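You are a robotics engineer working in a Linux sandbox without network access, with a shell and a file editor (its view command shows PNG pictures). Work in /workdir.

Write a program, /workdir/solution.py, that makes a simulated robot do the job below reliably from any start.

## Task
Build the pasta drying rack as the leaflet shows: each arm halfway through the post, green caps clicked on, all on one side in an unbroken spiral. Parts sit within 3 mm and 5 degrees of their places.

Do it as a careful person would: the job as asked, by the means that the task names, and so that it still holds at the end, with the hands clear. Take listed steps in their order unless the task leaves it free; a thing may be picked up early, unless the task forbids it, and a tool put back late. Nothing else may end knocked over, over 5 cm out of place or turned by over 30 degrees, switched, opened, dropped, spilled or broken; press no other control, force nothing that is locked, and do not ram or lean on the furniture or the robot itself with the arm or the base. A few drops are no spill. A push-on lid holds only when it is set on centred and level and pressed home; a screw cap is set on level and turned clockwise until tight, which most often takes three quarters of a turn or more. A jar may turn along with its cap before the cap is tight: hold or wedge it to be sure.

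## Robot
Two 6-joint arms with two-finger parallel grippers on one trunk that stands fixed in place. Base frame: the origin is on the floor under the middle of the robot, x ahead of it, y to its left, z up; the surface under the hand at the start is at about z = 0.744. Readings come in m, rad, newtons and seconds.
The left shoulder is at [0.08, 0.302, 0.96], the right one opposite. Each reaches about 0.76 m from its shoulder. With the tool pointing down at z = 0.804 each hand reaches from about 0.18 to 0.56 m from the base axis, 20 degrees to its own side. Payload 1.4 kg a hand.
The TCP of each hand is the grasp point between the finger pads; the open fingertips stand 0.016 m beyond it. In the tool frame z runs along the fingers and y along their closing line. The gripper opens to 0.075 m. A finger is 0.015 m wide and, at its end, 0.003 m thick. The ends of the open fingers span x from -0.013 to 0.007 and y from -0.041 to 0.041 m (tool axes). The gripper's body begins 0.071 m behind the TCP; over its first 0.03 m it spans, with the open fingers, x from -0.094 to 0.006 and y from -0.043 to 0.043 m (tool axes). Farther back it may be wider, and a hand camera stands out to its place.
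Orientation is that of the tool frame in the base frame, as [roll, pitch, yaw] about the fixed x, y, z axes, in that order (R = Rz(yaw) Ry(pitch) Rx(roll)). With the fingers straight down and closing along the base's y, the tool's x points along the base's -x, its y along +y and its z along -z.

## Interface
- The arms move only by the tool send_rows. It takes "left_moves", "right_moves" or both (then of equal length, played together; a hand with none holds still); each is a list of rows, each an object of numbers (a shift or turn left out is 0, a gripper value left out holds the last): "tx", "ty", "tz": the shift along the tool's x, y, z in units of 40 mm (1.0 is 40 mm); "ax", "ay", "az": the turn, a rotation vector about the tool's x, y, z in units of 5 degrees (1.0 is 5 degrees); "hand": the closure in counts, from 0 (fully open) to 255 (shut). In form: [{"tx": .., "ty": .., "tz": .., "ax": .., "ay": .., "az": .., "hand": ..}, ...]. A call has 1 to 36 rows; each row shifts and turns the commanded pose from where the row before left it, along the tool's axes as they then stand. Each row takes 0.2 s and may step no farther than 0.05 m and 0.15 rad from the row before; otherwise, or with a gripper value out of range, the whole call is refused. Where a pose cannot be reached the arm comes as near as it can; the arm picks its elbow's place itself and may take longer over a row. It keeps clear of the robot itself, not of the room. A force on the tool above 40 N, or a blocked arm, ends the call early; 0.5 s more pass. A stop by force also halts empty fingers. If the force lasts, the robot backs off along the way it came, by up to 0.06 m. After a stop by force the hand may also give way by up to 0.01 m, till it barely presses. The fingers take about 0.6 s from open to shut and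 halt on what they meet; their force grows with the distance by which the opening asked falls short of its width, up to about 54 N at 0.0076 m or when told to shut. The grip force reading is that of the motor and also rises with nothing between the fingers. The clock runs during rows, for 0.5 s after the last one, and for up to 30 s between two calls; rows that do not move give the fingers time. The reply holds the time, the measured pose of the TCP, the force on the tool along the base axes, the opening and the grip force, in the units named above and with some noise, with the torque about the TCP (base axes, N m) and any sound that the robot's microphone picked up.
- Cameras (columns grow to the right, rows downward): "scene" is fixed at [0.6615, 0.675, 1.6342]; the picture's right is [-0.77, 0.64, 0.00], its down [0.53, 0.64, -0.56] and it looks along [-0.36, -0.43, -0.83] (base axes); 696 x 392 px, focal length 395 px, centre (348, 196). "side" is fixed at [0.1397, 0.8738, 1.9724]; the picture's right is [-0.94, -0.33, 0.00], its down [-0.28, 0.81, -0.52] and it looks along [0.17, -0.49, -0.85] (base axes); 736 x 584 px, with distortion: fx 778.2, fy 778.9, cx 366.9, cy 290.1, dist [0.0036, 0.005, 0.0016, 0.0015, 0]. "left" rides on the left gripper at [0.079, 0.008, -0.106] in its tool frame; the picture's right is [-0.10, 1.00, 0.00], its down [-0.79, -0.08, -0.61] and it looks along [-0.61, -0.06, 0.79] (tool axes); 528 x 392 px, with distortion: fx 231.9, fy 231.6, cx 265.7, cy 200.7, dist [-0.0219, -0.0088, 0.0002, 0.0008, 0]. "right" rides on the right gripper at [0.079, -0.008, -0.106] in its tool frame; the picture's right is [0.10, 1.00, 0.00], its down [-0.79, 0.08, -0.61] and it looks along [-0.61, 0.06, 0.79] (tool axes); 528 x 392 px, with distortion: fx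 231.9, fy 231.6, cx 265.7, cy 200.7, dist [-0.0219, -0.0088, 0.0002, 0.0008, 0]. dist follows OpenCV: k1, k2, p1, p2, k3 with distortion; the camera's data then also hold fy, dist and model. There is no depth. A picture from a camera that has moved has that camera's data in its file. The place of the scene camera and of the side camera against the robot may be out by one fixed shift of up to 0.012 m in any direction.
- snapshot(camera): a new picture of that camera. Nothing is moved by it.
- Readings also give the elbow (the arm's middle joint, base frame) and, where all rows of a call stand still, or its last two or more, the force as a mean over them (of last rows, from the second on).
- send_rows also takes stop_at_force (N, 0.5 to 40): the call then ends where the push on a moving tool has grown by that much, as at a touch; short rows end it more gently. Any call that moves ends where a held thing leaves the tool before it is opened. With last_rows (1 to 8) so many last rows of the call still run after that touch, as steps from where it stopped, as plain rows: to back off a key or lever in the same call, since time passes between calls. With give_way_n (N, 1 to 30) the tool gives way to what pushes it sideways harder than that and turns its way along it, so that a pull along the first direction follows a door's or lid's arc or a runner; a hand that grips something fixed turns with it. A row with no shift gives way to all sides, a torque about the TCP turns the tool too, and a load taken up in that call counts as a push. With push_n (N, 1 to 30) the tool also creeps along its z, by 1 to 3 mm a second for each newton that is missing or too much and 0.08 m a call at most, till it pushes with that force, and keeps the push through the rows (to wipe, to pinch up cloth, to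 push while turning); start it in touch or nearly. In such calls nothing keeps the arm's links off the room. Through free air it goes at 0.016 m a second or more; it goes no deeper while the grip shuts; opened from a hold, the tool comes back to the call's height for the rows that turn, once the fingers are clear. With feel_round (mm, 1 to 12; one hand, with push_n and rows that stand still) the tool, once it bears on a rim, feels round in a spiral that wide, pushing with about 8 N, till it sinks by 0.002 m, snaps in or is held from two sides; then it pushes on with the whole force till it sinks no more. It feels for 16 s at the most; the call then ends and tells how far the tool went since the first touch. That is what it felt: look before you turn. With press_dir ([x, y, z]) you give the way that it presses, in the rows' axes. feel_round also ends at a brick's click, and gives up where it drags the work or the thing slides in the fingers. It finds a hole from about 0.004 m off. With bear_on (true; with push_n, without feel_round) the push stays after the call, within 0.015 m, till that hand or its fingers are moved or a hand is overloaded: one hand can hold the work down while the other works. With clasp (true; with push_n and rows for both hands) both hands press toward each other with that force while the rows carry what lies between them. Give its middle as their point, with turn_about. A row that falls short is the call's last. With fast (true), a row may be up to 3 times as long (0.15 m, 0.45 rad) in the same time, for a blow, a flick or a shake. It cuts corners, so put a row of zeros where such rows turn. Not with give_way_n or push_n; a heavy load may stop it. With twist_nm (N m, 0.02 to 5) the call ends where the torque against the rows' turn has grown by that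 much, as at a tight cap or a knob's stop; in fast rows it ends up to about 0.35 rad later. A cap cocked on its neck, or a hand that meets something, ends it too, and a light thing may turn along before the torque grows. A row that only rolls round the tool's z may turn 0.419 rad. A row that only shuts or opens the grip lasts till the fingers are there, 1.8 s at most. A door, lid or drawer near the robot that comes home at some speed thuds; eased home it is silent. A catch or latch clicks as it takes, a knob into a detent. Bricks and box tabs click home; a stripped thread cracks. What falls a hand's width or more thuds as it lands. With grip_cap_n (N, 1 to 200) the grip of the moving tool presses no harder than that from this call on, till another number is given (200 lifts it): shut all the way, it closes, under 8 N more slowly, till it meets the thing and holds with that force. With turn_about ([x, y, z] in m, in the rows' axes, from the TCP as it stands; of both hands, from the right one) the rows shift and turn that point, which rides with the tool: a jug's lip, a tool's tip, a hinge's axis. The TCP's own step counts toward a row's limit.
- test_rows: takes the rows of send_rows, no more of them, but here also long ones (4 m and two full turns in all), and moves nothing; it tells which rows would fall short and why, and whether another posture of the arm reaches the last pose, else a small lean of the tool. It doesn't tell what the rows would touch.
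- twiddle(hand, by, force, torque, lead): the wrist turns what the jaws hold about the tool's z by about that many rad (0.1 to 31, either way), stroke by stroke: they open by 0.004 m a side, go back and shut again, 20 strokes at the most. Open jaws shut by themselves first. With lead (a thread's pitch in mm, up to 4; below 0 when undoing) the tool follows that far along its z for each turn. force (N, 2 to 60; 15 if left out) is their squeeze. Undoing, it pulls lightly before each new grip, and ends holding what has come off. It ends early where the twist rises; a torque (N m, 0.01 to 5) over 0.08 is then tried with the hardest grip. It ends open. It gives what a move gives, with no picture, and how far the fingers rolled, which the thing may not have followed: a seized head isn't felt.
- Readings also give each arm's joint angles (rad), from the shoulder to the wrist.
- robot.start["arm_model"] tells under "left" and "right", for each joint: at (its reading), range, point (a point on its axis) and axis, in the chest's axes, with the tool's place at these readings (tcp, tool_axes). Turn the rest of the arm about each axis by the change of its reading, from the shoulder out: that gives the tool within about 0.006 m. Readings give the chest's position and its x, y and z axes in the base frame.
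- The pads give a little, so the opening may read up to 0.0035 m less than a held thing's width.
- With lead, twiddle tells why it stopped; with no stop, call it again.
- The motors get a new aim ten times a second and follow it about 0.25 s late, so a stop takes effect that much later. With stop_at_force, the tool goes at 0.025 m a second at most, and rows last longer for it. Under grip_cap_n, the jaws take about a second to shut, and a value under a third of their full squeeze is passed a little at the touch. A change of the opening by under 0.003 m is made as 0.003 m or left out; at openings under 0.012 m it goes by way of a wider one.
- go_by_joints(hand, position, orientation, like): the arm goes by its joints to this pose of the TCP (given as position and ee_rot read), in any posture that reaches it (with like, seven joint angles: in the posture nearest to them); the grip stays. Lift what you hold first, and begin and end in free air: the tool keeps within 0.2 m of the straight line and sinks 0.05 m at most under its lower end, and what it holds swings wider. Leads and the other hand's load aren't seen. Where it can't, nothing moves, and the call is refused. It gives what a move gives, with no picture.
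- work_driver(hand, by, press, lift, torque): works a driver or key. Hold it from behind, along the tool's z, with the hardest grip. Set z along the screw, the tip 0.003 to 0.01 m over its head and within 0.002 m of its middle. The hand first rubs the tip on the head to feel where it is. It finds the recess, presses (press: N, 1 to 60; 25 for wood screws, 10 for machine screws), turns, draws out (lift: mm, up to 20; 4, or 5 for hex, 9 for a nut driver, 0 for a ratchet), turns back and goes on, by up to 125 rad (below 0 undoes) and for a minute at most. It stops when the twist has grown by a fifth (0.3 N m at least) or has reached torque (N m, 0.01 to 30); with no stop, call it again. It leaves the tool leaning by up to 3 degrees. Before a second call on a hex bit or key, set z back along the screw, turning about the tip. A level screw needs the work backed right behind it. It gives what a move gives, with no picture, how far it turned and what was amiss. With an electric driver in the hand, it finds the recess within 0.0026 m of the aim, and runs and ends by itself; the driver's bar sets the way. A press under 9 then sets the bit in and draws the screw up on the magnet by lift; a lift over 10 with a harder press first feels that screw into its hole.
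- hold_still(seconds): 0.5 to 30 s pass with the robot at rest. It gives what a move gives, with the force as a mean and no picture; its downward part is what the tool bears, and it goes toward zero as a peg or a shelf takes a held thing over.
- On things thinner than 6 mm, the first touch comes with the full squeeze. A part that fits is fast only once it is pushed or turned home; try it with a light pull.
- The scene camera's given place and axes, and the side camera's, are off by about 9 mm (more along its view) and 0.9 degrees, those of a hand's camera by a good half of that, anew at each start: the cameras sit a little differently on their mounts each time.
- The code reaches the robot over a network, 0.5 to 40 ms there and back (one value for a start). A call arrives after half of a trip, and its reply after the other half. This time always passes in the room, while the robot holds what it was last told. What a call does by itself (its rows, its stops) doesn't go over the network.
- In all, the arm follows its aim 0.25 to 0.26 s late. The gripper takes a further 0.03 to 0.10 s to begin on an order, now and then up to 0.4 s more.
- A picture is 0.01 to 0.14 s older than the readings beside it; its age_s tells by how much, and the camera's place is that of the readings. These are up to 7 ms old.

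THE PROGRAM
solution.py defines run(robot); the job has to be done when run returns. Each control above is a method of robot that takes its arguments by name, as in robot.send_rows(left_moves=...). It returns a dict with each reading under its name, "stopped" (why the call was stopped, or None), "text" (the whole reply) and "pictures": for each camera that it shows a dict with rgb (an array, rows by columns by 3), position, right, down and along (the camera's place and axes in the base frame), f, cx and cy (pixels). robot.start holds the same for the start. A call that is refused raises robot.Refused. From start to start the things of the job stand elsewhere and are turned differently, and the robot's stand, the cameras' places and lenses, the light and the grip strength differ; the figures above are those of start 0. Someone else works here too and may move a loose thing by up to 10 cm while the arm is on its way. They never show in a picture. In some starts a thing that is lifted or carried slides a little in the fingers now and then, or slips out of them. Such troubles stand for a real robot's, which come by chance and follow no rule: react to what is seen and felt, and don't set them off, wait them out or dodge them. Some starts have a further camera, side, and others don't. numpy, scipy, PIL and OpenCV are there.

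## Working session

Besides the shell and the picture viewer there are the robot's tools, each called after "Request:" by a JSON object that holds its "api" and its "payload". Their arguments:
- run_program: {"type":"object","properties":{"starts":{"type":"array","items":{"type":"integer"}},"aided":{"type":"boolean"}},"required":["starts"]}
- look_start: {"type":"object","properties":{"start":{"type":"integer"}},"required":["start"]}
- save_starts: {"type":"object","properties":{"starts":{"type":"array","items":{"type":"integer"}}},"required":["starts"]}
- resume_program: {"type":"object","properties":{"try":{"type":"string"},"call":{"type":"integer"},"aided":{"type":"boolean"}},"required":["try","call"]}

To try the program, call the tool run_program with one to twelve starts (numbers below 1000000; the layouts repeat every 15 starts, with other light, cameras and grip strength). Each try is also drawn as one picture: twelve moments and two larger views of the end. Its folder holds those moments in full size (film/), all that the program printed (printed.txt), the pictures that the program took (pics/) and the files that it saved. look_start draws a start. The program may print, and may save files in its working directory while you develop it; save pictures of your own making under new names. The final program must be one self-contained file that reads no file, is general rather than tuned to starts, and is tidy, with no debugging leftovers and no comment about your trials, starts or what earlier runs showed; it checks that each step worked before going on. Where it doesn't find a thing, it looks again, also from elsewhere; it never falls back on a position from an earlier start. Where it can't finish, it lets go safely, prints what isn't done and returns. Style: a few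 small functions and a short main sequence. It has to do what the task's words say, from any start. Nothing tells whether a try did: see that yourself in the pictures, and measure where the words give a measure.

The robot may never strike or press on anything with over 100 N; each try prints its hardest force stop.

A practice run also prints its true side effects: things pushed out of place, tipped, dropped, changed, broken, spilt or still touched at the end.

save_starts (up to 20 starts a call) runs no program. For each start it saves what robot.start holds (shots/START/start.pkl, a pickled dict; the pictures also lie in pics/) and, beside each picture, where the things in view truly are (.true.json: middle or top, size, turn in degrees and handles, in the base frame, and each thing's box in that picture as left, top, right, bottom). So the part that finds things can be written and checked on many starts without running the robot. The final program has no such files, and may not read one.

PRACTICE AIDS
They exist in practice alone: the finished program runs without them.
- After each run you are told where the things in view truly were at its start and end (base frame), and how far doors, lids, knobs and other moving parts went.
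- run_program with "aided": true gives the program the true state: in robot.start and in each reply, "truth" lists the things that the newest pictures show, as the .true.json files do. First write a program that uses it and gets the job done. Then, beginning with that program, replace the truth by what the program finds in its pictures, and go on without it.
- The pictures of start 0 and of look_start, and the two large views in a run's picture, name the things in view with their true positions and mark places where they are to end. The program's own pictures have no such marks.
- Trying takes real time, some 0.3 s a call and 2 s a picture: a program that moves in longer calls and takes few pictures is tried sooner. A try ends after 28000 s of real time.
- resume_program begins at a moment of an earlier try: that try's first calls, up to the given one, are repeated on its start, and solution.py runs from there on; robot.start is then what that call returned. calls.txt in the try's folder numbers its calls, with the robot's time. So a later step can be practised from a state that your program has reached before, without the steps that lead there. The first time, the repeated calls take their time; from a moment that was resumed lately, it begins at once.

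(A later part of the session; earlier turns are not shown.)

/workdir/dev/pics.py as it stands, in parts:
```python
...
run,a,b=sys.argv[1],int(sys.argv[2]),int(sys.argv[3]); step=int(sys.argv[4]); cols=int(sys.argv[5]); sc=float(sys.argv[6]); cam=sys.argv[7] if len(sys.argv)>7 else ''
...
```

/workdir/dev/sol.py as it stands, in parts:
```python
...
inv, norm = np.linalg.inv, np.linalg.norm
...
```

Request:
{"api": "run_program", "payload": {"starts": [2400,2521,2642,2763,2884,3005,3126,3247,3368,3489,3613,3734]}}

```text
start 2400: the program ran to its end; ended at 1474 s after 1092 calls; force stops 0; side effects: none; picture: runs/040_start2400/film.png
truly, at the start (base frame, m): drying rack base middle [0.398, 0.026, 0.754], turned -17.0 degrees; drying rack post middle [0.401, 0.193, 0.769], turned -95.0 degrees; drying rack arm middle [0.364, -0.21, 0.756], turned -76.0 degrees; drying rack arm middle [0.374, -0.254, 0.756], turned -76.0 degrees; drying rack arm middle [0.385, -0.297, 0.756], turned -76.0 degrees; drying rack arm middle [0.396, -0.341, 0.756], turned -76.0 degrees; drying rack arm middle [0.406, -0.384, 0.756], turned -76.0 degrees; drying rack arm middle [0.417, -0.428, 0.756], turned -76.0 degrees; arm end cap middle [0.405, 0.265, 0.747], turned -100.0 degrees; arm end cap middle [0.309, 0.394, 0.747], turned -92.0 degrees; arm end cap middle [0.519, 0.379, 0.747], turned 78.0 degrees; arm end cap middle [0.423, 0.31, 0.747], turned -40.0 degrees; arm end cap middle [0.479, 0.263, 0.747], turned -110.0 degrees; arm end cap middle [0.555, 0.103, 0.747], turned 35.0 degrees; post rest middle [0.411, 0.192, 0.752], turned -95.0 degrees; dowel rest middle [0.394, -0.318, 0.746], turned -76.0 degrees
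truly, at the end (base frame, m): drying rack base middle [0.43, 0.017, 0.754], turned -111.0 degrees; drying rack post middle [0.43, 0.017, 0.892], turned 159.0 degrees; drying rack arm middle [0.426, 0.017, 0.893], turned -94.0 degrees; drying rack arm middle [0.434, 0.014, 1.013], turned 52.0 degrees; drying rack arm middle [0.433, 0.012, 0.989], turned 25.0 degrees; drying rack arm middle [0.43, 0.013, 0.965], turned -6.0 degrees; drying rack arm middle [0.427, 0.013, 0.941], turned -37.0 degrees; drying rack arm middle [0.427, 0.016, 0.917], turned -66.0 degrees; arm end cap middle [0.328, 0.095, 1.013], turned 52.0 degrees; arm end cap middle [0.443, 0.145, 0.965], turned -5.0 degrees; arm end cap middle [0.508, 0.119, 0.941], turned 143.0 degrees; arm end cap middle [0.376, 0.133, 0.989], turned 25.0 degrees; arm end cap middle [0.548, 0.071, 0.917], turned -65.0 degrees; arm end cap middle [0.559, 0.008, 0.893], turned 86.0 degrees; dowel rest middle [0.394, -0.317, 0.746], turned -77.0 degrees; brass grinder nut middle [0.374, -0.575, 0.744], turned -95.0 degrees
Setback at mount post: post slipped out of the left hand.
Setback at mount arm 4: arm 2 slipped out of the right hand.
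The rack is built.

start 2521: the program ran to its end; ended at 1397 s after 1085 calls; force stops 0; side effects: none; picture: runs/040_start2521/film.png
truly, at the start (base frame, m): drying rack base middle [0.576, 0.011, 0.768], turned -155.0 degrees; drying rack post middle [0.501, 0.198, 0.783], turned -87.0 degrees; drying rack arm middle [0.63, -0.2, 0.77], turned -105.0 degrees; drying rack arm middle [0.619, -0.243, 0.77], turned -105.0 degrees; drying rack arm middle [0.608, -0.286, 0.77], turned -105.0 degrees; drying rack arm middle [0.596, -0.33, 0.77], turned -105.0 degrees; drying rack arm middle [0.585, -0.373, 0.77], turned -105.0 degrees; drying rack arm middle [0.574, -0.417, 0.77], turned -105.0 degrees; arm end cap middle [0.498, 0.323, 0.761], turned -6.0 degrees; arm end cap middle [0.647, 0.349, 0.761], turned -41.0 degrees; arm end cap middle [0.72, 0.39, 0.761], turned -95.0 degrees; arm end cap middle [0.374, 0.112, 0.761], turned -65.0 degrees; arm end cap middle [0.581, 0.358, 0.761], turned 74.0 degrees; arm end cap middle [0.688, 0.269, 0.761], turned -97.0 degrees; white burr ring middle [0.522, -0.683, 0.759], turned -85.0 degrees; post rest middle [0.511, 0.198, 0.766], turned -87.0 degrees
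truly, at the end (base frame, m): drying rack base middle [0.522, 0.016, 0.768], turned 158.0 degrees; drying rack post middle [0.522, 0.016, 0.906], turned 158.0 degrees; drying rack arm middle [0.519, 0.016, 0.907], turned -98.0 degrees; drying rack arm middle [0.519, 0.015, 0.931], turned -69.0 degrees; drying rack arm middle [0.519, 0.013, 0.955], turned -39.0 degrees; drying rack arm middle [0.521, 0.013, 0.979], turned -7.0 degrees; drying rack arm middle [0.524, 0.012, 1.003], turned 24.0 degrees; drying rack arm middle [0.526, 0.013, 1.027], turned 54.0 degrees; arm end cap middle [0.603, 0.117, 0.955], turned -39.0 degrees; arm end cap middle [0.643, 0.063, 0.931], turned -69.0 degrees; arm end cap middle [0.537, 0.145, 0.979], turned -7.0 degrees; arm end cap middle [0.469, 0.133, 1.003], turned 24.0 degrees; arm end cap middle [0.418, 0.091, 1.027], turned 54.0 degrees; arm end cap middle [0.651, -0.001, 0.907], turned -98.0 degrees; post rest middle [0.511, 0.2, 0.766], turned -87.0 degrees
The rack is built.

start 2642: the program ran to its end; ended at 1495 s after 1143 calls; force stops 0; side effects: none; picture: runs/040_start2642/film.png
truly, at the start (base frame, m): drying rack base middle [0.566, 0.045, 0.76], turned 1.0 degrees; drying rack post middle [0.525, 0.253, 0.775], turned -86.0 degrees; drying rack arm middle [0.602, -0.121, 0.762], turned -81.0 degrees; drying rack arm middle [0.609, -0.166, 0.762], turned -81.0 degrees; drying rack arm middle [0.616, -0.209, 0.762], turned -81.0 degrees; drying rack arm middle [0.624, -0.254, 0.762], turned -81.0 degrees; drying rack arm middle [0.631, -0.298, 0.762], turned -81.0 degrees; drying rack arm middle [0.638, -0.342, 0.762], turned -81.0 degrees; arm end cap middle [0.458, 0.428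, 0.753], turned -79.0 degrees; arm end cap middle [0.626, 0.328, 0.753], turned -48.0 degrees; arm end cap middle [0.426, 0.088, 0.753], turned -4.0 degrees; arm end cap middle [0.562, 0.329, 0.753], turned -153.0 degrees; arm end cap middle [0.597, 0.189, 0.753], turned 119.0 degrees; arm end cap middle [0.447, 0.181, 0.753], turned 39.0 degrees; white burr ring middle [0.5, -0.636, 0.751], turned -86.0 degrees; brass grinder nut middle [0.573, -0.536, 0.751], turned -86.0 degrees
truly, at the end (base frame, m): drying rack base middle [0.521, 0.044, 0.76], turned -112.0 degrees; drying rack post middle [0.522, 0.044, 0.899], turned 159.0 degrees; drying rack arm middle [0.518, 0.044, 0.899], turned -97.0 degrees; drying rack arm middle [0.518, 0.042, 0.923], turned -68.0 degrees; drying rack arm middle [0.519, 0.041, 0.947], turned -37.0 degrees; drying rack arm middle [0.521, 0.04, 0.971], turned -7.0 degrees; drying rack arm middle [0.523, 0.039, 0.995], turned 25.0 degrees; drying rack arm middle [0.525, 0.041, 1.019], turned 54.0 degrees; arm end cap middle [0.6, 0.147, 0.947], turned -37.0 degrees; arm end cap middle [0.467, 0.159, 0.995], turned 25.0 degrees; arm end cap middle [0.417, 0.118, 1.019], turned 54.0 degrees; arm end cap middle [0.641, 0.092, 0.923], turned 112.0 degrees; arm end cap middle [0.65, 0.027, 0.899], turned 83.0 degrees; arm end cap middle [0.536, 0.172, 0.971], turned -7.0 degrees; post rest middle [0.535, 0.253, 0.759], turned -86.0 degrees
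The rack is built.

start 2763: the program ran to its end; ended at 1896 s after 1415 calls; force stops 0; side effects: none; picture: runs/040_start2763/film.png
truly, at the start (base frame, m): drying rack base middle [0.588, 0.039, 0.76], turned -67.0 degrees; drying rack post middle [0.503, 0.268, 0.775], turned -104.0 degrees; drying rack arm middle [0.515, -0.176, 0.762], turned -94.0 degrees; drying rack arm middle [0.512, -0.221, 0.762], turned -94.0 degrees; drying rack arm middle [0.509, -0.265, 0.762], turned -94.0 degrees; drying rack arm middle [0.505, -0.311, 0.762], turned -94.0 degrees; drying rack arm middle [0.502, -0.355, 0.762], turned -94.0 degrees; drying rack arm middle [0.498, -0.4, 0.762], turned -94.0 degrees; arm end cap middle [0.601, 0.349, 0.753], turned -89.0 degrees; arm end cap middle [0.661, 0.364, 0.753], turned 138.0 degrees; arm end cap middle [0.409, 0.204, 0.753], turned 86.0 degrees; arm end cap middle [0.477, 0.447, 0.753], turned 28.0 degrees; arm end cap middle [0.547, 0.402, 0.753], turned -179.0 degrees; arm end cap middle [0.816, 0.335, 0.753], turned 152.0 degrees; white burr ring middle [0.39, -0.635, 0.751], turned -96.0 degrees; brass grinder nut middle [0.479, -0.548, 0.75], turned -96.0 degrees
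truly, at the end (base frame, m): drying rack base middle [0.521, 0.017, 0.76], turned -112.0 degrees; drying rack post middle [0.521, 0.017, 0.898], turned 159.0 degrees; drying rack arm middle [0.517, 0.017, 0.899], turned -95.0 degrees; drying rack arm middle [0.518, 0.016, 0.923], turned -67.0 degrees; drying rack arm middle [0.518, 0.013, 0.947], turned -37.0 degrees; drying rack arm middle [0.52, 0.012, 0.971], turned -7.0 degrees; drying rack arm middle [0.523, 0.013, 0.995], turned 25.0 degrees; drying rack arm middle [0.524, 0.015, 1.019], turned 56.0 degrees; arm end cap middle [0.414, 0.089, 1.019], turned 56.0 degrees; arm end cap middle [0.641, 0.067, 0.923], turned 113.0 degrees; arm end cap middle [0.536, 0.145, 0.971], turned 173.0 degrees; arm end cap middle [0.649, 0.005, 0.899], turned -95.0 degrees; arm end cap middle [0.466, 0.133, 0.995], turned -155.0 degrees; arm end cap middle [0.599, 0.119, 0.947], turned 143.0 degrees; dowel rest middle [0.511, -0.289, 0.752], turned -94.0 degrees; brass grinder nut middle [0.479, -0.548, 0.75], turned -96.0 degrees
Setback at mount first arm: arm 0 did not show where expected.
Setback at mount first arm: arm 0 did not show where expected.
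Setback at mount first arm: arm 0 did not show where expected.
Setback at mount first arm: arm 0 did not show where expected.
The rack is built.

start 2884: the program ran to its end; ended at 1552 s after 1185 calls; force stops 0; side effects: none; picture: runs/040_start2884/film.png
truly, at the start (base frame, m): drying rack base middle [0.555, 0.081, 0.759], turned 93.0 degrees; drying rack post middle [0.501, 0.245, 0.774], turned -89.0 degrees; drying rack arm middle [0.481, -0.083, 0.761], turned -86.0 degrees; drying rack arm middle [0.484, -0.128, 0.761], turned -86.0 degrees; drying rack arm middle [0.488, -0.172, 0.761], turned -86.0 degrees; drying rack arm middle [0.491, -0.218, 0.761], turned -86.0 degrees; drying rack arm middle [0.494, -0.262, 0.761], turned -86.0 degrees; drying rack arm middle [0.498, -0.307, 0.761], turned -86.0 degrees; arm end cap middle [0.706, 0.315, 0.752], turned -142.0 degrees; arm end cap middle [0.767, 0.36, 0.752], turned -159.0 degrees; arm end cap middle [0.389, 0.1, 0.752], turned -164.0 degrees; arm end cap middle [0.341, 0.069, 0.752], turned -68.0 degrees; arm end cap middle [0.558, 0.363, 0.752], turned -96.0 degrees; arm end cap middle [0.387, 0.38, 0.752], turned 2.0 degrees; dowel rest middle [0.493, -0.195, 0.751], turned -86.0 degrees; post rest middle [0.511, 0.245, 0.758], turned -89.0 degrees
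truly, at the end (base frame, m): drying rack base middle [0.506, 0.072, 0.759], turned -19.0 degrees; drying rack post middle [0.506, 0.072, 0.898], turned 162.0 degrees; drying rack arm middle [0.502, 0.072, 0.899], turned -93.0 degrees; drying rack arm middle [0.503, 0.071, 0.923], turned -63.0 degrees; drying rack arm middle [0.504, 0.068, 0.947], turned -33.0 degrees; drying rack arm middle [0.505, 0.068, 0.971], turned -3.0 degrees; drying rack arm middle [0.508, 0.068, 0.995], turned 26.0 degrees; drying rack arm middle [0.509, 0.07, 1.019], turned 57.0 degrees; arm end cap middle [0.635, 0.064, 0.899], turned 87.0 degrees; arm end cap middle [0.622, 0.13, 0.923], turned 117.0 degrees; arm end cap middle [0.449, 0.188, 0.995], turned -154.0 degrees; arm end cap middle [0.514, 0.201, 0.971], turned -3.0 degrees; arm end cap middle [0.397, 0.142, 1.019], turned 57.0 degrees; arm end cap middle [0.576, 0.18, 0.947], turned -33.0 degrees; brass grinder nut middle [0.461, -0.537, 0.75], turned -92.0 degrees; post rest middle [0.511, 0.246, 0.758], turned -89.0 degrees
The rack is built.

start 3005: the program ran to its end; ended at 1629 s after 1222 calls; force stops 0; side effects: none; picture: runs/040_start3005/film.png
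truly, at the start (base frame, m): drying rack base middle [0.515, 0.052, 0.758], turned 15.0 degrees; drying rack post middle [0.4, 0.277, 0.773], turned -93.0 degrees; drying rack arm middle [0.502, -0.189, 0.76], turned -96.0 degrees; drying rack arm middle [0.498, -0.234, 0.76], turned -96.0 degrees; drying rack arm middle [0.493, -0.278, 0.76], turned -96.0 degrees; drying rack arm middle [0.489, -0.323, 0.76], turned -96.0 degrees; drying rack arm middle [0.485, -0.367, 0.76], turned -96.0 degrees; drying rack arm middle [0.48, -0.412, 0.76], turned -96.0 degrees; arm end cap middle [0.532, 0.399, 0.751], turned 80.0 degrees; arm end cap middle [0.676, 0.334, 0.751], turned -147.0 degrees; arm end cap middle [0.636, 0.433, 0.751], turned -166.0 degrees; arm end cap middle [0.718, 0.259, 0.751], turned 112.0 degrees; arm end cap middle [0.466, 0.481, 0.751], turned -112.0 degrees; arm end cap middle [0.405, 0.393, 0.751], turned 169.0 degrees; post rest middle [0.409, 0.276, 0.756], turned -93.0 degrees; dowel rest middle [0.495, -0.301, 0.75], turned -96.0 degrees
truly, at the end (base frame, m): drying rack base middle [0.505, 0.04, 0.758], turned -112.0 degrees; drying rack post middle [0.505, 0.04, 0.896], turned 159.0 degrees; drying rack arm middle [0.501, 0.04, 0.897], turned -97.0 degrees; drying rack arm middle [0.502, 0.038, 0.921], turned -68.0 degrees; drying rack arm middle [0.503, 0.038, 0.945], turned -38.0 degrees; drying rack arm middle [0.505, 0.036, 0.969], turned -7.0 degrees; drying rack arm middle [0.507, 0.037, 0.993], turned 25.0 degrees; drying rack arm middle [0.51, 0.037, 1.017], turned 56.0 degrees; arm end cap middle [0.586, 0.142, 0.945], turned -38.0 degrees; arm end cap middle [0.625, 0.089, 0.921], turned 112.0 degrees; arm end cap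 middle [0.451, 0.157, 0.993], turned -155.0 degrees; arm end cap middle [0.399, 0.112, 1.017], turned -124.0 degrees; arm end cap middle [0.521, 0.168, 0.969], turned 173.0 degrees; arm end cap middle [0.633, 0.024, 0.897], turned 83.0 degrees; post rest middle [0.409, 0.276, 0.756], turned -93.0 degrees; dowel rest middle [0.496, -0.302, 0.75], turned -95.0 degrees
The rack is built.

start 3126: the program ran to its end; ended at 1518 s after 1141 calls; force stops 0; side effects: none; picture: runs/040_start3126/film.png
truly, at the start (base frame, m): drying rack base middle [0.465, 0.083, 0.755], turned -172.0 degrees; drying rack post middle [0.424, 0.243, 0.77], turned -84.0 degrees; drying rack arm middle [0.434, -0.168, 0.757], turned -71.0 degrees; drying rack arm middle [0.449, -0.211, 0.757], turned -71.0 degrees; drying rack arm middle [0.463, -0.252, 0.757], turned -71.0 degrees; drying rack arm middle [0.478, -0.296, 0.757], turned -71.0 degrees; drying rack arm middle [0.492, -0.337, 0.757], turned -71.0 degrees; drying rack arm middle [0.507, -0.38, 0.757], turned -71.0 degrees; arm end cap middle [0.599, 0.126, 0.748], turned -176.0 degrees; arm end cap middle [0.298, 0.436, 0.748], turned 150.0 degrees; arm end cap middle [0.598, 0.309, 0.748], turned -11.0 degrees; arm end cap middle [0.456, 0.313, 0.748], turned 57.0 degrees; arm end cap middle [0.308, -0.012, 0.748], turned -134.0 degrees; arm end cap middle [0.395, 0.432, 0.748], turned -15.0 degrees; post rest middle [0.433, 0.244, 0.753], turned -84.0 degrees; dowel rest middle [0.474, -0.273, 0.747], turned -71.0 degrees
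truly, at the end (base frame, m): drying rack base middle [0.474, 0.058, 0.755], turned 68.0 degrees; drying rack post middle [0.474, 0.058, 0.893], turned 159.0 degrees; drying rack arm middle [0.47, 0.058, 0.894], turned -96.0 degrees; drying rack arm middle [0.47, 0.056, 0.918], turned -68.0 degrees; drying rack arm middle [0.473, 0.056, 0.942], turned -38.0 degrees; drying rack arm middle [0.473, 0.054, 0.966], turned -7.0 degrees; drying rack arm middle [0.475, 0.054, 0.99], turned 24.0 degrees; drying rack arm middle [0.478, 0.055, 1.014], turned 56.0 degrees; arm end cap middle [0.368, 0.13, 1.014], turned -124.0 degrees; arm end cap middle [0.49, 0.186, 0.966], turned 173.0 degrees; arm end cap middle [0.594, 0.106, 0.918], turned -68.0 degrees; arm end cap middle [0.602, 0.044, 0.894], turned 84.0 degrees; arm end cap middle [0.421, 0.175, 0.99], turned 24.0 degrees; arm end cap middle [0.555, 0.161, 0.942], turned -38.0 degrees; post rest middle [0.433, 0.243, 0.753], turned -84.0 degrees; dowel rest middle [0.474, -0.273, 0.747], turned -71.0 degrees
The rack is built.

start 3247: the program ran to its end; ended at 1464 s after 1129 calls; force stops 0; side effects: none; picture: runs/040_start3247/film.png
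truly, at the start (base frame, m): drying rack base middle [0.601, -0.087, 0.751], turned 82.0 degrees; drying rack post middle [0.531, 0.155, 0.766], turned -88.0 degrees; drying rack arm middle [0.532, -0.264, 0.753], turned -88.0 degrees; drying rack arm middle [0.534, -0.309, 0.753], turned -88.0 degrees; drying rack arm middle [0.536, -0.353, 0.753], turned -88.0 degrees; drying rack arm middle [0.537, -0.399, 0.753], turned -88.0 degrees; drying rack arm middle [0.539, -0.443, 0.753], turned -88.0 degrees; drying rack arm middle [0.541, -0.488, 0.753], turned -88.0 degrees; arm end cap middle [0.611, 0.084, 0.744], turned -45.0 degrees; arm end cap middle [0.696, 0.256, 0.744], turned -148.0 degrees; arm end cap middle [0.613, 0.389, 0.744], turned 151.0 degrees; arm end cap middle [0.544, 0.243, 0.744], turned -66.0 degrees; arm end cap middle [0.426, 0.378, 0.744], turned 28.0 degrees; arm end cap middle [0.425, 0.26, 0.744], turned 36.0 degrees; brass grinder nut middle [0.493, -0.631, 0.742], turned -92.0 degrees; white burr ring middle [0.409, -0.722, 0.742], turned -92.0 degrees
truly, at the end (base frame, m): drying rack base middle [0.495, -0.028, 0.751], turned -21.0 degrees; drying rack post middle [0.495, -0.028, 0.89], turned 160.0 degrees; drying rack arm middle [0.491, -0.028, 0.89], turned -93.0 degrees; drying rack arm middle [0.492, -0.029, 0.914], turned -65.0 degrees; drying rack arm middle [0.492, -0.032, 0.938], turned -37.0 degrees; drying rack arm middle [0.494, -0.032, 0.962], turned -5.0 degrees; drying rack arm middle [0.497, -0.032, 0.986], turned 26.0 degrees; drying rack arm middle [0.499, -0.031, 1.01], turned 53.0 degrees; arm end cap middle [0.572, 0.074, 0.938], turned -37.0 degrees; arm end cap middle [0.392, 0.049, 1.01], turned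 -127.0 degrees; arm end cap middle [0.438, 0.087, 0.986], turned -154.0 degrees; arm end cap middle [0.624, -0.035, 0.89], turned -93.0 degrees; arm end cap middle [0.613, 0.027, 0.914], turned -65.0 degrees; arm end cap middle [0.505, 0.101, 0.962], turned 175.0 degrees; dowel rest middle [0.541, -0.377, 0.743], turned -88.0 degrees
Setback at mount arm 3: arm 3 did not go into its hole.
Setback at mount arm 3: arm 3 did not go into its hole.
The rack is built.

start 3368: the program ran to its end; ended at 1500 s after 1161 calls; force stops 0; side effects: none; picture: runs/040_start3368/film.png
truly, at the start (base frame, m): drying rack base middle [0.569, 0.054, 0.753], turned 99.0 degrees; drying rack post middle [0.404, 0.237, 0.768], turned -96.0 degrees; drying rack arm middle [0.493, -0.169, 0.755], turned -98.0 degrees; drying rack arm middle [0.487, -0.213, 0.755], turned -98.0 degrees; drying rack arm middle [0.481, -0.257, 0.755], turned -98.0 degrees; drying rack arm middle [0.475, -0.303, 0.755], turned -98.0 degrees; drying rack arm middle [0.469, -0.346, 0.755], turned -98.0 degrees; drying rack arm middle [0.463, -0.391, 0.755], turned -98.0 degrees; arm end cap middle [0.351, 0.031, 0.746], turned 152.0 degrees; arm end cap middle [0.675, 0.295, 0.746], turned -127.0 degrees; arm end cap middle [0.386, 0.129, 0.746], turned 108.0 degrees; arm end cap middle [0.527, 0.359, 0.746], turned -62.0 degrees; arm end cap middle [0.643, 0.345, 0.746], turned -11.0 degrees; arm end cap middle [0.449, 0.444, 0.746], turned -38.0 degrees; post rest middle [0.413, 0.236, 0.752], turned -96.0 degrees; dowel rest middle [0.482, -0.281, 0.745], turned -98.0 degrees
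truly, at the end (base frame, m): drying rack base middle [0.526, 0.031, 0.753], turned -21.0 degrees; drying rack post middle [0.526, 0.031, 0.892], turned 159.0 degrees; drying rack arm middle [0.523, 0.031, 0.892], turned -96.0 degrees; drying rack arm middle [0.523, 0.029, 0.916], turned -67.0 degrees; drying rack arm middle [0.524, 0.028, 0.94], turned -38.0 degrees; drying rack arm middle [0.526, 0.028, 0.964], turned -6.0 degrees; drying rack arm middle [0.528, 0.027, 0.988], turned 26.0 degrees; drying rack arm middle [0.529, 0.028, 1.012], turned 54.0 degrees; arm end cap middle [0.54, 0.16, 0.964], turned 174.0 degrees; arm end cap middle [0.656, 0.018, 0.892], turned -96.0 degrees; arm end cap middle [0.47, 0.147, 0.988], turned -154.0 degrees; arm end cap middle [0.422, 0.106, 1.012], turned 54.0 degrees; arm end cap middle [0.646, 0.08, 0.916], turned -67.0 degrees; arm end cap middle [0.605, 0.133, 0.94], turned -38.0 degrees; post rest middle [0.413, 0.236, 0.752], turned -96.0 degrees; dowel rest middle [0.482, -0.281, 0.745], turned -97.0 degrees
The rack is built.

start 3489: the program ran to its end; ended at 1508 s after 1168 calls; force stops 0; side effects: none; picture: runs/040_start3489/film.png
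truly, at the start (base frame, m): drying rack base middle [0.577, -0.007, 0.752], turned 99.0 degrees; drying rack post middle [0.448, 0.198, 0.767], turned -83.0 degrees; drying rack arm middle [0.572, -0.227, 0.754], turned -94.0 degrees; drying rack arm middle [0.569, -0.272, 0.754], turned -94.0 degrees; drying rack arm middle [0.565, -0.316, 0.754], turned -94.0 degrees; drying rack arm middle [0.562, -0.361, 0.754], turned -94.0 degrees; drying rack arm middle [0.558, -0.405, 0.754], turned -94.0 degrees; drying rack arm middle [0.555, -0.45, 0.754], turned -94.0 degrees; arm end cap middle [0.443, 0.303, 0.745], turned 27.0 degrees; arm end cap middle [0.477, 0.12, 0.745], turned -157.0 degrees; arm end cap middle [0.509, 0.327, 0.745], turned -165.0 degrees; arm end cap middle [0.409, 0.122, 0.745], turned 173.0 degrees; arm end cap middle [0.526, 0.123, 0.745], turned 166.0 degrees; arm end cap middle [0.438, 0.393, 0.745], turned 170.0 degrees; post rest middle [0.458, 0.198, 0.751], turned -83.0 degrees; white burr ring middle [0.477, -0.686, 0.743], turned -84.0 degrees
truly, at the end (base frame, m): drying rack base middle [0.524, 0.003, 0.752], turned -24.0 degrees; drying rack post middle [0.524, 0.003, 0.891], turned 158.0 degrees; drying rack arm middle [0.52, 0.003, 0.892], turned -98.0 degrees; drying rack arm middle [0.521, 0.002, 0.916], turned -69.0 degrees; drying rack arm middle [0.522, 0.001, 0.94], turned -39.0 degrees; drying rack arm middle [0.523, -0.001, 0.964], turned -8.0 degrees; drying rack arm middle [0.526, 0.0, 0.988], turned 24.0 degrees; drying rack arm middle [0.528, 0.0, 1.012], turned 55.0 degrees; arm end cap middle [0.646, 0.05, 0.916], turned -69.0 degrees; arm end cap middle [0.419, 0.077, 1.012], turned -125.0 degrees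; arm end cap middle [0.542, 0.13, 0.964], turned 172.0 degrees; arm end cap middle [0.652, -0.014, 0.892], turned 82.0 degrees; arm end cap middle [0.472, 0.121, 0.988], turned -156.0 degrees; arm end cap middle [0.606, 0.104, 0.94], turned 141.0 degrees; post rest middle [0.458, 0.199, 0.751], turned -83.0 degrees; dowel rest middle [0.568, -0.34, 0.744], turned -94.0 degrees
The rack is built.

start 3613: the program ran to its end; ended at 2014 s after 1425 calls; force stops 0; side effects: none; picture: runs/040_start3613/film.png
truly, at the start (base frame, m): drying rack base middle [0.472, 0.044, 0.763], turned 9.0 degrees; drying rack post middle [0.597, 0.185, 0.778], turned -129.0 degrees; drying rack arm middle [0.337, -0.116, 0.765], turned -119.0 degrees; drying rack arm middle [0.315, -0.155, 0.765], turned -119.0 degrees; drying rack arm middle [0.294, -0.194, 0.765], turned -119.0 degrees; drying rack arm middle [0.272, -0.234, 0.765], turned -119.0 degrees; drying rack arm middle [0.25, -0.272, 0.765], turned -119.0 degrees; drying rack arm middle [0.228, -0.312, 0.765], turned -119.0 degrees; arm end cap middle [0.613, 0.311, 0.756], turned -144.0 degrees; arm end cap middle [0.761, 0.175, 0.756], turned -129.0 degrees; arm end cap middle [0.761, 0.104, 0.756], turned -31.0 degrees; arm end cap middle [0.646, 0.272, 0.756], turned -68.0 degrees; arm end cap middle [0.633, -0.042, 0.756], turned -137.0 degrees; arm end cap middle [0.628, 0.456, 0.756], turned 176.0 degrees; dowel rest middle [0.286, -0.216, 0.755], turned -119.0 degrees
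truly, at the end (base frame, m): drying rack base middle [0.483, 0.047, 0.763], turned -21.0 degrees; drying rack post middle [0.483, 0.047, 0.902], turned 159.0 degrees; drying rack arm middle [0.48, 0.046, 0.927], turned -67.0 degrees; drying rack arm middle [0.478, 0.047, 0.903], turned -97.0 degrees; drying rack arm middle [0.48, 0.043, 0.951], turned -37.0 degrees; drying rack arm middle [0.483, 0.043, 0.975], turned -6.0 degrees; drying rack arm middle [0.485, 0.042, 0.999], turned 26.0 degrees; drying rack arm middle [0.486, 0.044, 1.023], turned 55.0 degrees; arm end cap middle [0.56, 0.149, 0.951], turned 143.0 degrees; arm end cap middle [0.603, 0.097, 0.927], turned -67.0 degrees; arm end cap middle [0.497, 0.175, 0.975], turned -6.0 degrees; arm end cap middle [0.428, 0.162, 0.999], turned 26.0 degrees; arm end cap middle [0.611, 0.03, 0.903], turned -97.0 degrees; arm end cap middle [0.377, 0.12, 1.023], turned -125.0 degrees; pale grinder body middle [0.148, -0.525, 0.79], turned -131.0 degrees; dowel rest middle [0.286, -0.215, 0.755], turned -119.0 degrees
Setback at mount arm 5: no way to take over arm 5.
The rack is built.

start 3734: the program ran to its end; ended at 1501 s after 1154 calls; force stops 0; side effects: none; picture: runs/040_start3734/film.png
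truly, at the start (base frame, m): drying rack base middle [0.509, 0.012, 0.75], turned -94.0 degrees; drying rack post middle [0.451, 0.206, 0.765], turned -76.0 degrees; drying rack arm middle [0.49, -0.25, 0.752], turned -113.0 degrees; drying rack arm middle [0.473, -0.291, 0.752], turned -113.0 degrees; drying rack arm middle [0.456, -0.332, 0.752], turned -113.0 degrees; drying rack arm middle [0.438, -0.374, 0.752], turned -113.0 degrees; drying rack arm middle [0.42, -0.415, 0.752], turned -113.0 degrees; drying rack arm middle [0.403, -0.456, 0.752], turned -113.0 degrees; arm end cap middle [0.33, -0.058, 0.743], turned 8.0 degrees; arm end cap middle [0.43, 0.315, 0.743], turned 139.0 degrees; arm end cap middle [0.352, 0.115, 0.743], turned -133.0 degrees; arm end cap middle [0.608, 0.353, 0.743], turned -179.0 degrees; arm end cap middle [0.404, 0.413, 0.743], turned 47.0 degrees; arm end cap middle [0.544, 0.29, 0.743], turned 110.0 degrees; post rest middle [0.461, 0.207, 0.749], turned -76.0 degrees; dowel rest middle [0.45, -0.354, 0.742], turned -113.0 degrees
truly, at the end (base frame, m): drying rack base middle [0.498, 0.007, 0.75], turned 160.0 degrees; drying rack post middle [0.498, 0.007, 0.889], turned 162.0 degrees; drying rack arm middle [0.493, 0.007, 0.889], turned -93.0 degrees; drying rack arm middle [0.496, 0.006, 0.913], turned -63.0 degrees; drying rack arm middle [0.496, 0.005, 0.937], turned -35.0 degrees; drying rack arm middle [0.498, 0.003, 0.961], turned -3.0 degrees; drying rack arm middle [0.5, 0.004, 0.985], turned 28.0 degrees; drying rack arm middle [0.502, 0.005, 1.009], turned 57.0 degrees; arm end cap middle [0.438, 0.122, 0.985], turned -152.0 degrees; arm end cap middle [0.615, 0.065, 0.913], turned 117.0 degrees;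 arm end cap middle [0.391, 0.078, 1.009], turned 57.0 degrees; arm end cap middle [0.626, -0.001, 0.889], turned 87.0 degrees; arm end cap middle [0.572, 0.114, 0.937], turned -35.0 degrees; arm end cap middle [0.506, 0.135, 0.961], turned 177.0 degrees; dowel rest middle [0.45, -0.355, 0.742], turned -113.0 degrees; post rest middle [0.46, 0.208, 0.749], turned -76.0 degrees
The rack is built.
```

```bash
cd /workdir; cat > tmp/chk40.py <<'E'
import numpy as np
D={
2400:(754,[430,17,892],159,"426 17 893 434 14 1013 433 12 989 430 13 965 427 13 941 427 16 917","328 95 1013 443 145 965 508 119 941 376 133 989 548 71 917 559 8 893"),
2521:(768,[522,16,906],158,"519 16 907 519 15 931 519 13 955 521 13 979 524 12 1003 526 13 1027","603 117 955 643 63 931 537 145 979 469 133 1003 418 91 1027 651 -1 907"),
2642:(760,[522,44,899],159,"518 44 899 518 42 923 519 41 947 521 40 971 523 39 995 525 41 1019","600 147 947 467 159 995 417 118 1019 641 92 923 650 27 899 536 172 971"),
2763:(760,[521,17,898],159,"517 17 899 518 16 923 518 13 947 520 12 971 523 13 995 524 15 1019","414 89 1019 641 67 923 536 145 971 649 5 899 466 133 995 599 119 947"),
2884:(759,[506,72,898],162,"502 72 899 503 71 923 504 68 947 505 68 971 508 68 995 509 70 1019","635 64 899 622 130 923 449 188 995 514 201 971 397 142 1019 576 180 947"),
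3005:(758,[505,40,896],159,"501 40 897 502 38 921 503 38 945 505 36 969 507 37 993 510 37 1017","586 142 945 625 89 921 451 157 993 399 112 1017 521 168 969 633 24 897"),
3126:(755,[474,58,893],159,"470 58 894 470 56 918 473 56 942 473 54 966 475 54 990 478 55 1014","368 130 1014 490 186 966 594 106 918 602 44 894 421 175 990 555 161 942"),
3247:(751,[495,-28,890],160,"491 -28 890 492 -29 914 492 -32 938 494 -32 962 497 -32 986 499 -31 1010","572 74 938 392 49 1010 438 87 986 624 -35 890 613 27 914 505 101 962"),
3368:(753,[526,31,892],159,"523 31 892 523 29 916 524 28 940 526 28 964 528 27 988 529 28 1012","540 160 964 656 18 892 470 147 988 422 106 1012 646 80 916 605 133 940"),
3489:(752,[524,3,891],158,"520 3 892 521 2 916 522 1 940 523 -1 964 526 0 988 528 0 1012","646 50 916 419 77 1012 542 130 964 652 -14 892 472 121 988 606 104 940"),
3613:(763,[483,47,902],159,"480 46 927 478 47 903 480 43 951 483 43 975 485 42 999 486 44 1023","560 149 951 603 97 927 497 175 975 428 162 999 611 30 903 377 120 1023"),
3734:(750,[498,7,889],162,"493 7 889 496 6 913 496 5 937 498 3 961 500 4 985 502 5 1009","438 122 985 615 65 913 391 78 1009 626 -1 889 572 114 937 506 135 961"),
}
np.set_printoptions(precision=1,suppress=True,linewidth=200)
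for s,(bz,p,yaw,A,C) in D.items():
    p=np.array(p);A,C=(np.array(sorted(np.array(x.split(),float).reshape(6,3).tolist(),key=lambda a:a[2]))-p for x in (A,C))
    u=C[:,:2]/np.linalg.norm(C[:,:2],axis=1)[:,None]
    ang=np.degrees(np.arctan2(u[:,1],u[:,0]))-(yaw-165)-30*np.arange(6)
    r=lambda v:f'{v.min():.1f}..{v.max():.1f}'
    print(s,'post dz',p[2]-bz,'arm',r(-(A[:,:2]*u).sum(1)),'cap r',r(np.linalg.norm(C[:,:2],axis=1)),'cap-arm',r(np.linalg.norm(C-A,axis=1)),'ang',r(ang))
E
python3 tmp/chk40.py; cat dev/pics.py | head -20; ls runs/040_start2763/pics | wc -l; ls runs/040_start2763/pics | grep "scene.png" | head -12 | paste -sd' '; ls runs/040_start3247/pics | grep "scene.png" | paste -sd' '
```

```text
2400 post dz 138 arm 3.1..5.8 cap r 128.0..129.8 cap-arm 132.6..133.8 ang -1.4..2.0
2521 post dz 138 arm 3.0..5.0 cap r 128.2..130.1 cap-arm 132.9..133.7 ang -1.8..1.4
2642 post dz 139 arm 4.0..4.9 cap r 127.5..129.2 cap-arm 132.4..133.4 ang -2.0..1.6
2763 post dz 138 arm 3.2..5.1 cap r 128.4..130.0 cap-arm 132.5..134.0 ang -1.4..2.1
2884 post dz 139 arm 3.1..4.5 cap r 128.7..129.7 cap-arm 132.8..133.7 ang -0.8..0.3
3005 post dz 138 arm 2.8..5.8 cap r 128.1..130.2 cap-arm 132.4..134.0 ang -2.5..1.8
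3126 post dz 138 arm 2.2..5.0 cap r 128.1..131.0 cap-arm 132.5..133.7 ang -2.2..1.8
3247 post dz 139 arm 3.1..5.0 cap r 127.8..130.2 cap-arm 132.8..133.6 ang -2.0..1.9
3368 post dz 139 arm 3.0..4.5 cap r 128.2..130.6 cap-arm 132.4..133.6 ang -1.8..1.8
3489 post dz 139 arm 2.8..5.0 cap r 128.3..130.7 cap-arm 132.4..133.9 ang -2.1..1.8
3613 post dz 139 arm 3.2..5.4 cap r 127.5..130.0 cap-arm 132.7..134.1 ang -1.6..1.6
3734 post dz 139 arm 2.2..5.0 cap r 128.2..130.6 cap-arm 132.2..133.3 ang -1.7..0.6
"""pics.py RUN from to [step] [cols] [scale] [camera]: sheet of the program's saved pictures -> tmp/a.png"""
import sys,glob,cv2,numpy as np,os
run,a,b=sys.argv[1],int(sys.argv[2]),int(sys.argv[3]); step=int(sys.argv[4]); cols=int(sys.argv[5]); sc=float(sys.argv[6]); cam=sys.argv[7] if len(sys.argv)>7 else ''
fs=[f for f in sorted(glob.glob(f'/workdir/runs/{run}/pics/*{cam}.png'),key=lambda f:int(os.path.basename(f).split('_')[0])) if a<=int(os.path.basename(f).split('_')[0])<=b][::step]
ims=[]
for f in fs:
    im=cv2.resize(cv2.imread(f),(int(528*sc),int(392*sc)),interpolation=cv2.INTER_AREA); cv2.putText(im,os.path.basename(f)[:-4],(3,14),0,.5,(0,255,255),1); ims.append(im)
while len(ims)%cols: ims.append(ims[0]*0)
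cv2.imwrite('/workdir/tmp/a.png',np.vstack([np.hstack(ims[i:i+cols]) for i in range(0,len(ims),cols)])); print(len(fs))
676
000_scene.png 007_scene.png 1001_scene.png 1052_scene.png 1109_scene.png 1396_scene.png 1475_scene.png 209_scene.png 263_scene.png 314_scene.png 377_scene.png 439_scene.png
000_scene.png 007_scene.png 1148_scene.png 1186_scene.png 200_scene.png 316_scene.png 372_scene.png 714_scene.png 720_scene.png 747_scene.png 753_scene.png 780_scene.png 833_scene.png 886_scene.png
```

```bash
cd /workdir; cat dev/last.py | head -12; python3 dev/last.py '[("040_start3247",714,4),("040_start3247",747,4),("040_start3247",780,4)]' 4 0.85
```

```text
"""last.py "[(run,call,count),..]" cols scale: the last pictures before a call"""
import sys,glob,cv2,numpy as np,os
cols=int(sys.argv[2]); sc=float(sys.argv[3]); ims=[]
for run,b,c in eval(sys.argv[1]):
    num=lambda f:int(os.path.basename(f).split('_')[0])
    for f in [f for f in sorted(glob.glob(f'/workdir/runs/{run}/pics/*.png'),key=num) if num(f)<=b][-c:]:
        im=cv2.resize(cv2.imread(f),(int(528*sc),int(392*sc)),interpolation=cv2.INTER_AREA); cv2.putText(im,run[9:]+' '+os.path.basename(f)[:-4],(3,14),0,.5,(0,255,255),1); ims.append(im)
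    while len(ims)%cols: ims.append(ims[0]*0)
cv2.imwrite('/workdir/tmp/a.png',np.vstack([np.hstack(ims[i:i+cols]) for i in range(0,len(ims),cols)]))
```

View /workdir/tmp/a.png

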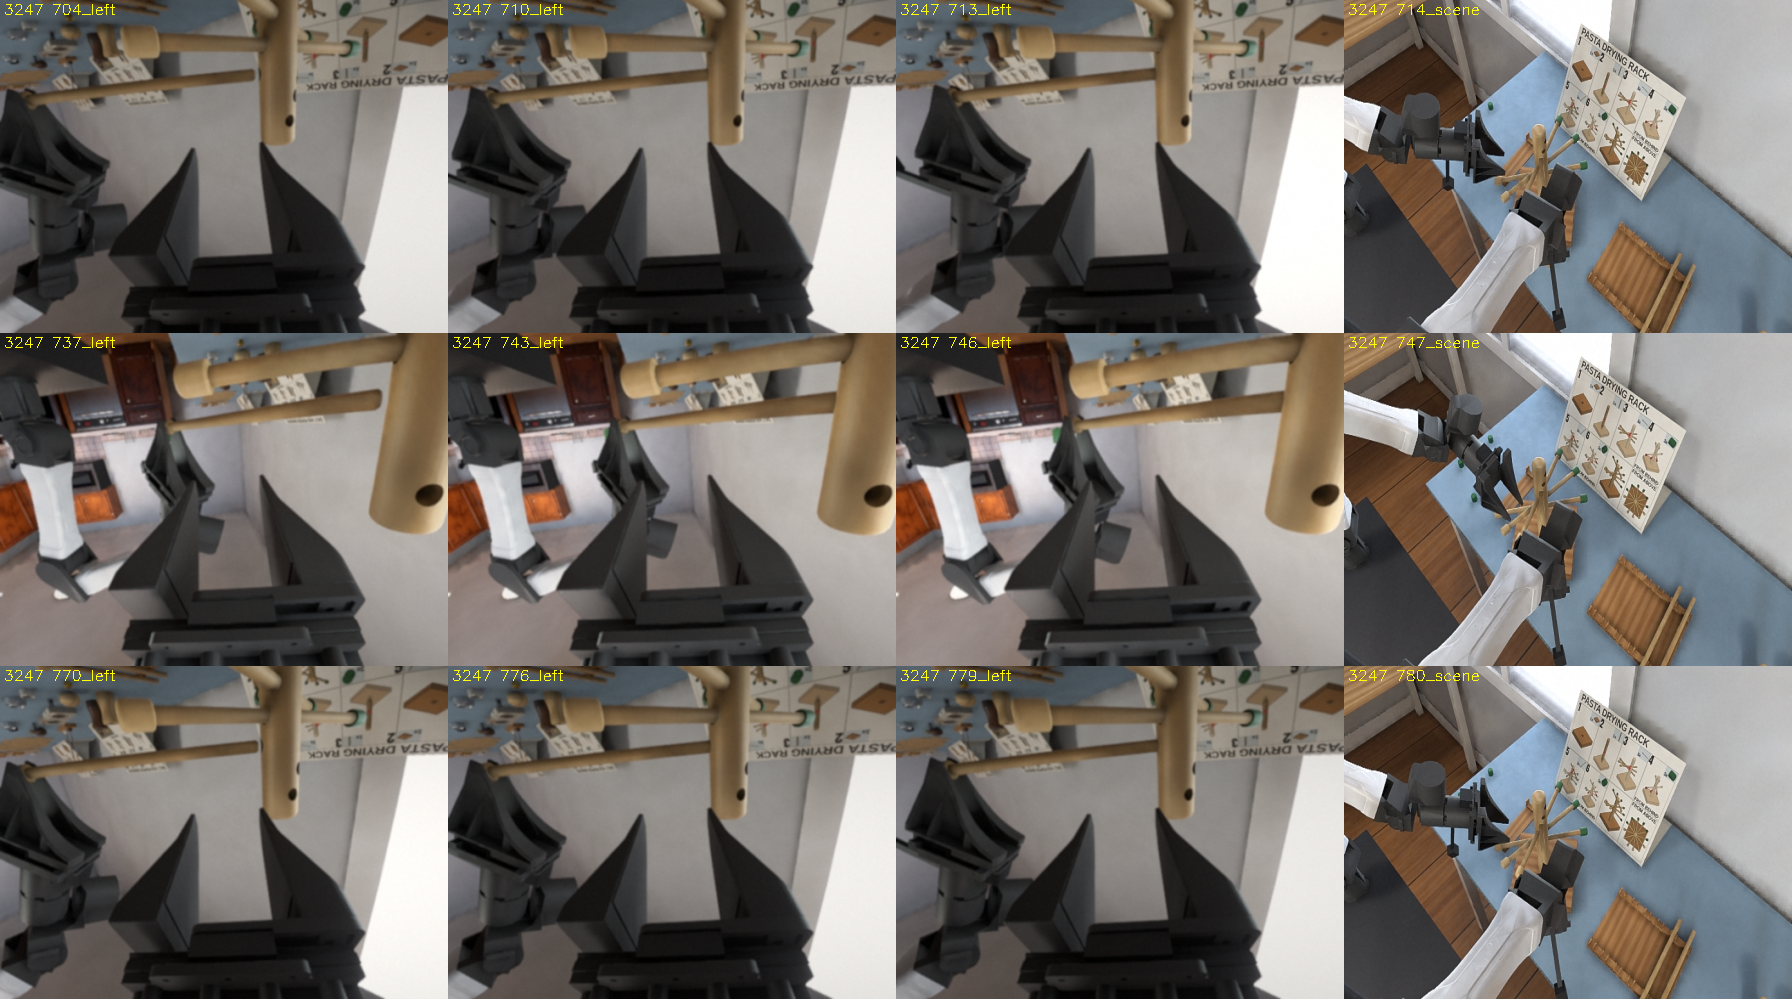

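```bash
cd /workdir; python3 dev/last.py '[("040_start2763",209,4),("040_start2763",263,4),("040_start2763",314,4)]' 4 0.85
```

```text
(no output)
```

View /workdir/tmp/a.png

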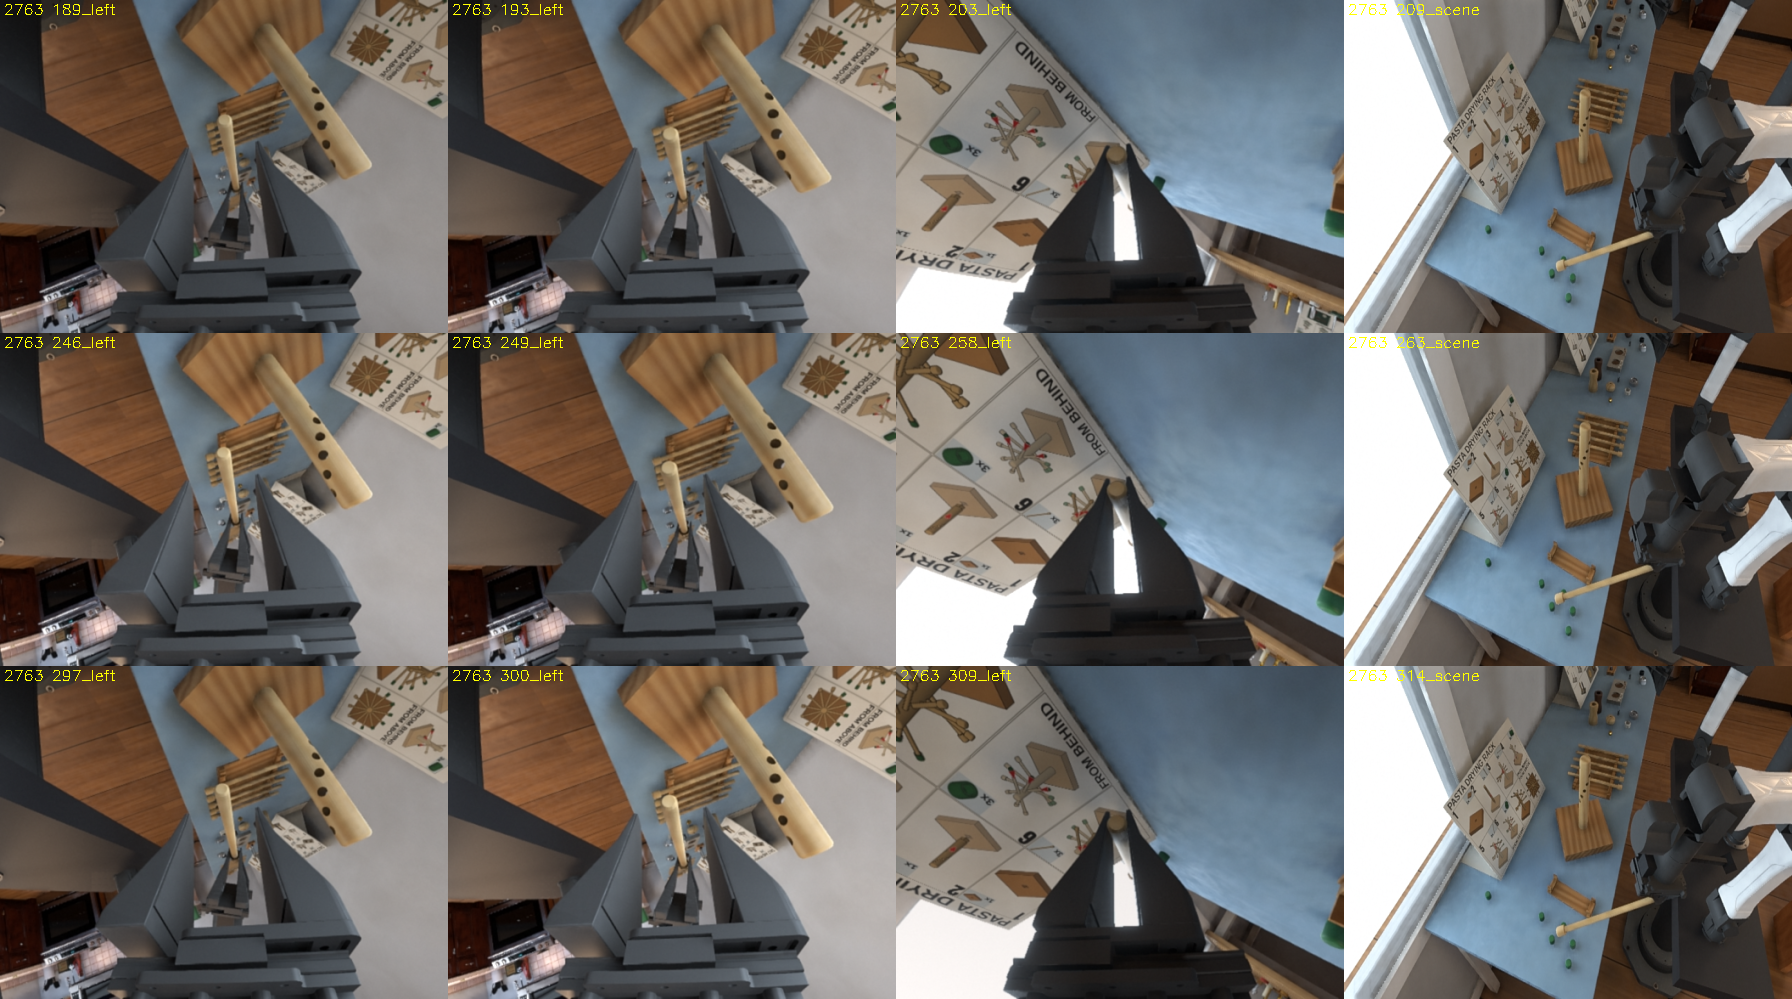

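```bash
cd /workdir; grep -n "def rak\|def fetch_far" src/*.py; sed -n "$(grep -n 'def rak' src/l_caps.py | head -1 | cut -d: -f1),+75p" src/l_caps.py
```

```text
src/l_caps.py:164:def rake(rig, cap):
src/l_caps.py:212:def rake_any(rig):
src/l_caps.py:222:def fetch_far_caps(rig, arm, k):
def rake(rig, cap):
    """Draws a cap nearer with the arm in the left hand, whose head slides on the table and serves as a hook."""
    world, arm, at, way = rig.world, rig.held(LEFT), rig.world[cap][:3, 3], way_to_go(rig)
    whole, sweeping, hand_alone = rig.space(LEFT), rig.space(LEFT, without=CAPS), rig.space(LEFT, without=[arm])

    def beside(slant):
        return pose(at, (heading(at - FOOT[LEFT][:3, 3]) + slant * DEG) * Z)

    def pull(slant, angle, length):
        return beside(slant)[:3, :3] @ [-np.sin(angle * DEG), np.sign(slant) * np.cos(angle * DEG), 0] * length * MM

    def tool(slant, roll, shift):
        laid = pose(turn=-87.5 * DEG * Y) @ pose(0.102 * Z, roll * DEG * Z)
        return tool_for(world, LEFT, arm, pose(shift - pull(slant, 0, ARM_RADIUS + CAP_RADIUS)) @ beside(slant) @ laid)

    @functools.cache
    def starting_merit(slant, roll):
        start = tool(slant, roll, pull(slant, 0, -12) + 0.01 * Z)
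        return whole.merit(start, raised(start))

    def merit(option):
        start = starting_merit(*option[:2])
        if start <= 0.003:
            return start
        end = raised(tool(*option), 0.01)
        return min(start, sweeping.merit(end, raised(end)), hand_alone.merit(end))

    options, slants = [], [*range(-85, -19, 5), *range(20, 86, 5)]
    for slant, angle, length in itertools.product(slants, (0, 20, 40, 55), (60, 40, 25)):
        track = way[cells(at + np.linspace(0, pull(slant, angle, length), 6))]
        if track[-1] < track[0] and track.max() < track[0] + 0.015:
            options += [(0.2 * track[-1] + 3e-5 * abs(angle - 15), (slant, roll, pull(slant, angle, length)))
                        for roll in range(0, 360, 10)]
    slant, roll, shift = best_of(options, merit, "rake in " + cap, 0.008)
    LOG('rake', slant, roll, at[:2] // MM, shift[:2] // MM)  # DEV
    rig.travel(LEFT, raised(tool(slant, roll, pull(slant, 0, -12))))
    rig.check(LEFT, [arm, cap], 3, if_in_view=True)
    start, touch, end = (tool(slant, roll, step - 0.002 * Z) for step in (pull(slant, 0, -12), 0, shift))
    rig.glide(LEFT, raised(start, 0.027))
    rig.glide(LEFT, start, touch, end, pose(pull(slant, 20, -8)) @ end, speed=0.025, push=TOUCHING)
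    withdraw(rig, LEFT, raised(world[LEFT]))
    MOCK_RAKE(rig, cap, shift)  # DEV
    for name in awkward_caps(rig):
        world.put(name, "table", NOWHERE)
    survey(rig, {name: AS_LAID_OUT[name] for name in loose_caps(world)})
    rig.doubtful -= set(CAPS)


def rake_any(rig):
    """Makes one stroke at a cap that the left hand cannot take; tells whether there was one to make."""
    for cap in awkward_caps(rig):
        if moving_grasp(rig, LEFT, cap) is None:
            with contextlib.suppress(NoWay):
                rake(rig, cap)
                return True
    return False


def fetch_far_caps(rig, arm, k):
    """The arm that is meant for hole k first serves the left hand as a rake for caps beyond its reach."""
    gather_caps(rig)
    for _ in range(3):
        if any(moving_grasp(rig, LEFT, cap) is None for cap in awkward_caps(rig)):
            hand_over(rig, RIGHT, BY_THE_TIP[0])
            strokes = next(count for count in itertools.count() if count == 12 or not rake_any(rig))
            regrip_arm(rig, arm, k)
            gather_caps(rig)
            if not strokes:
                return
```

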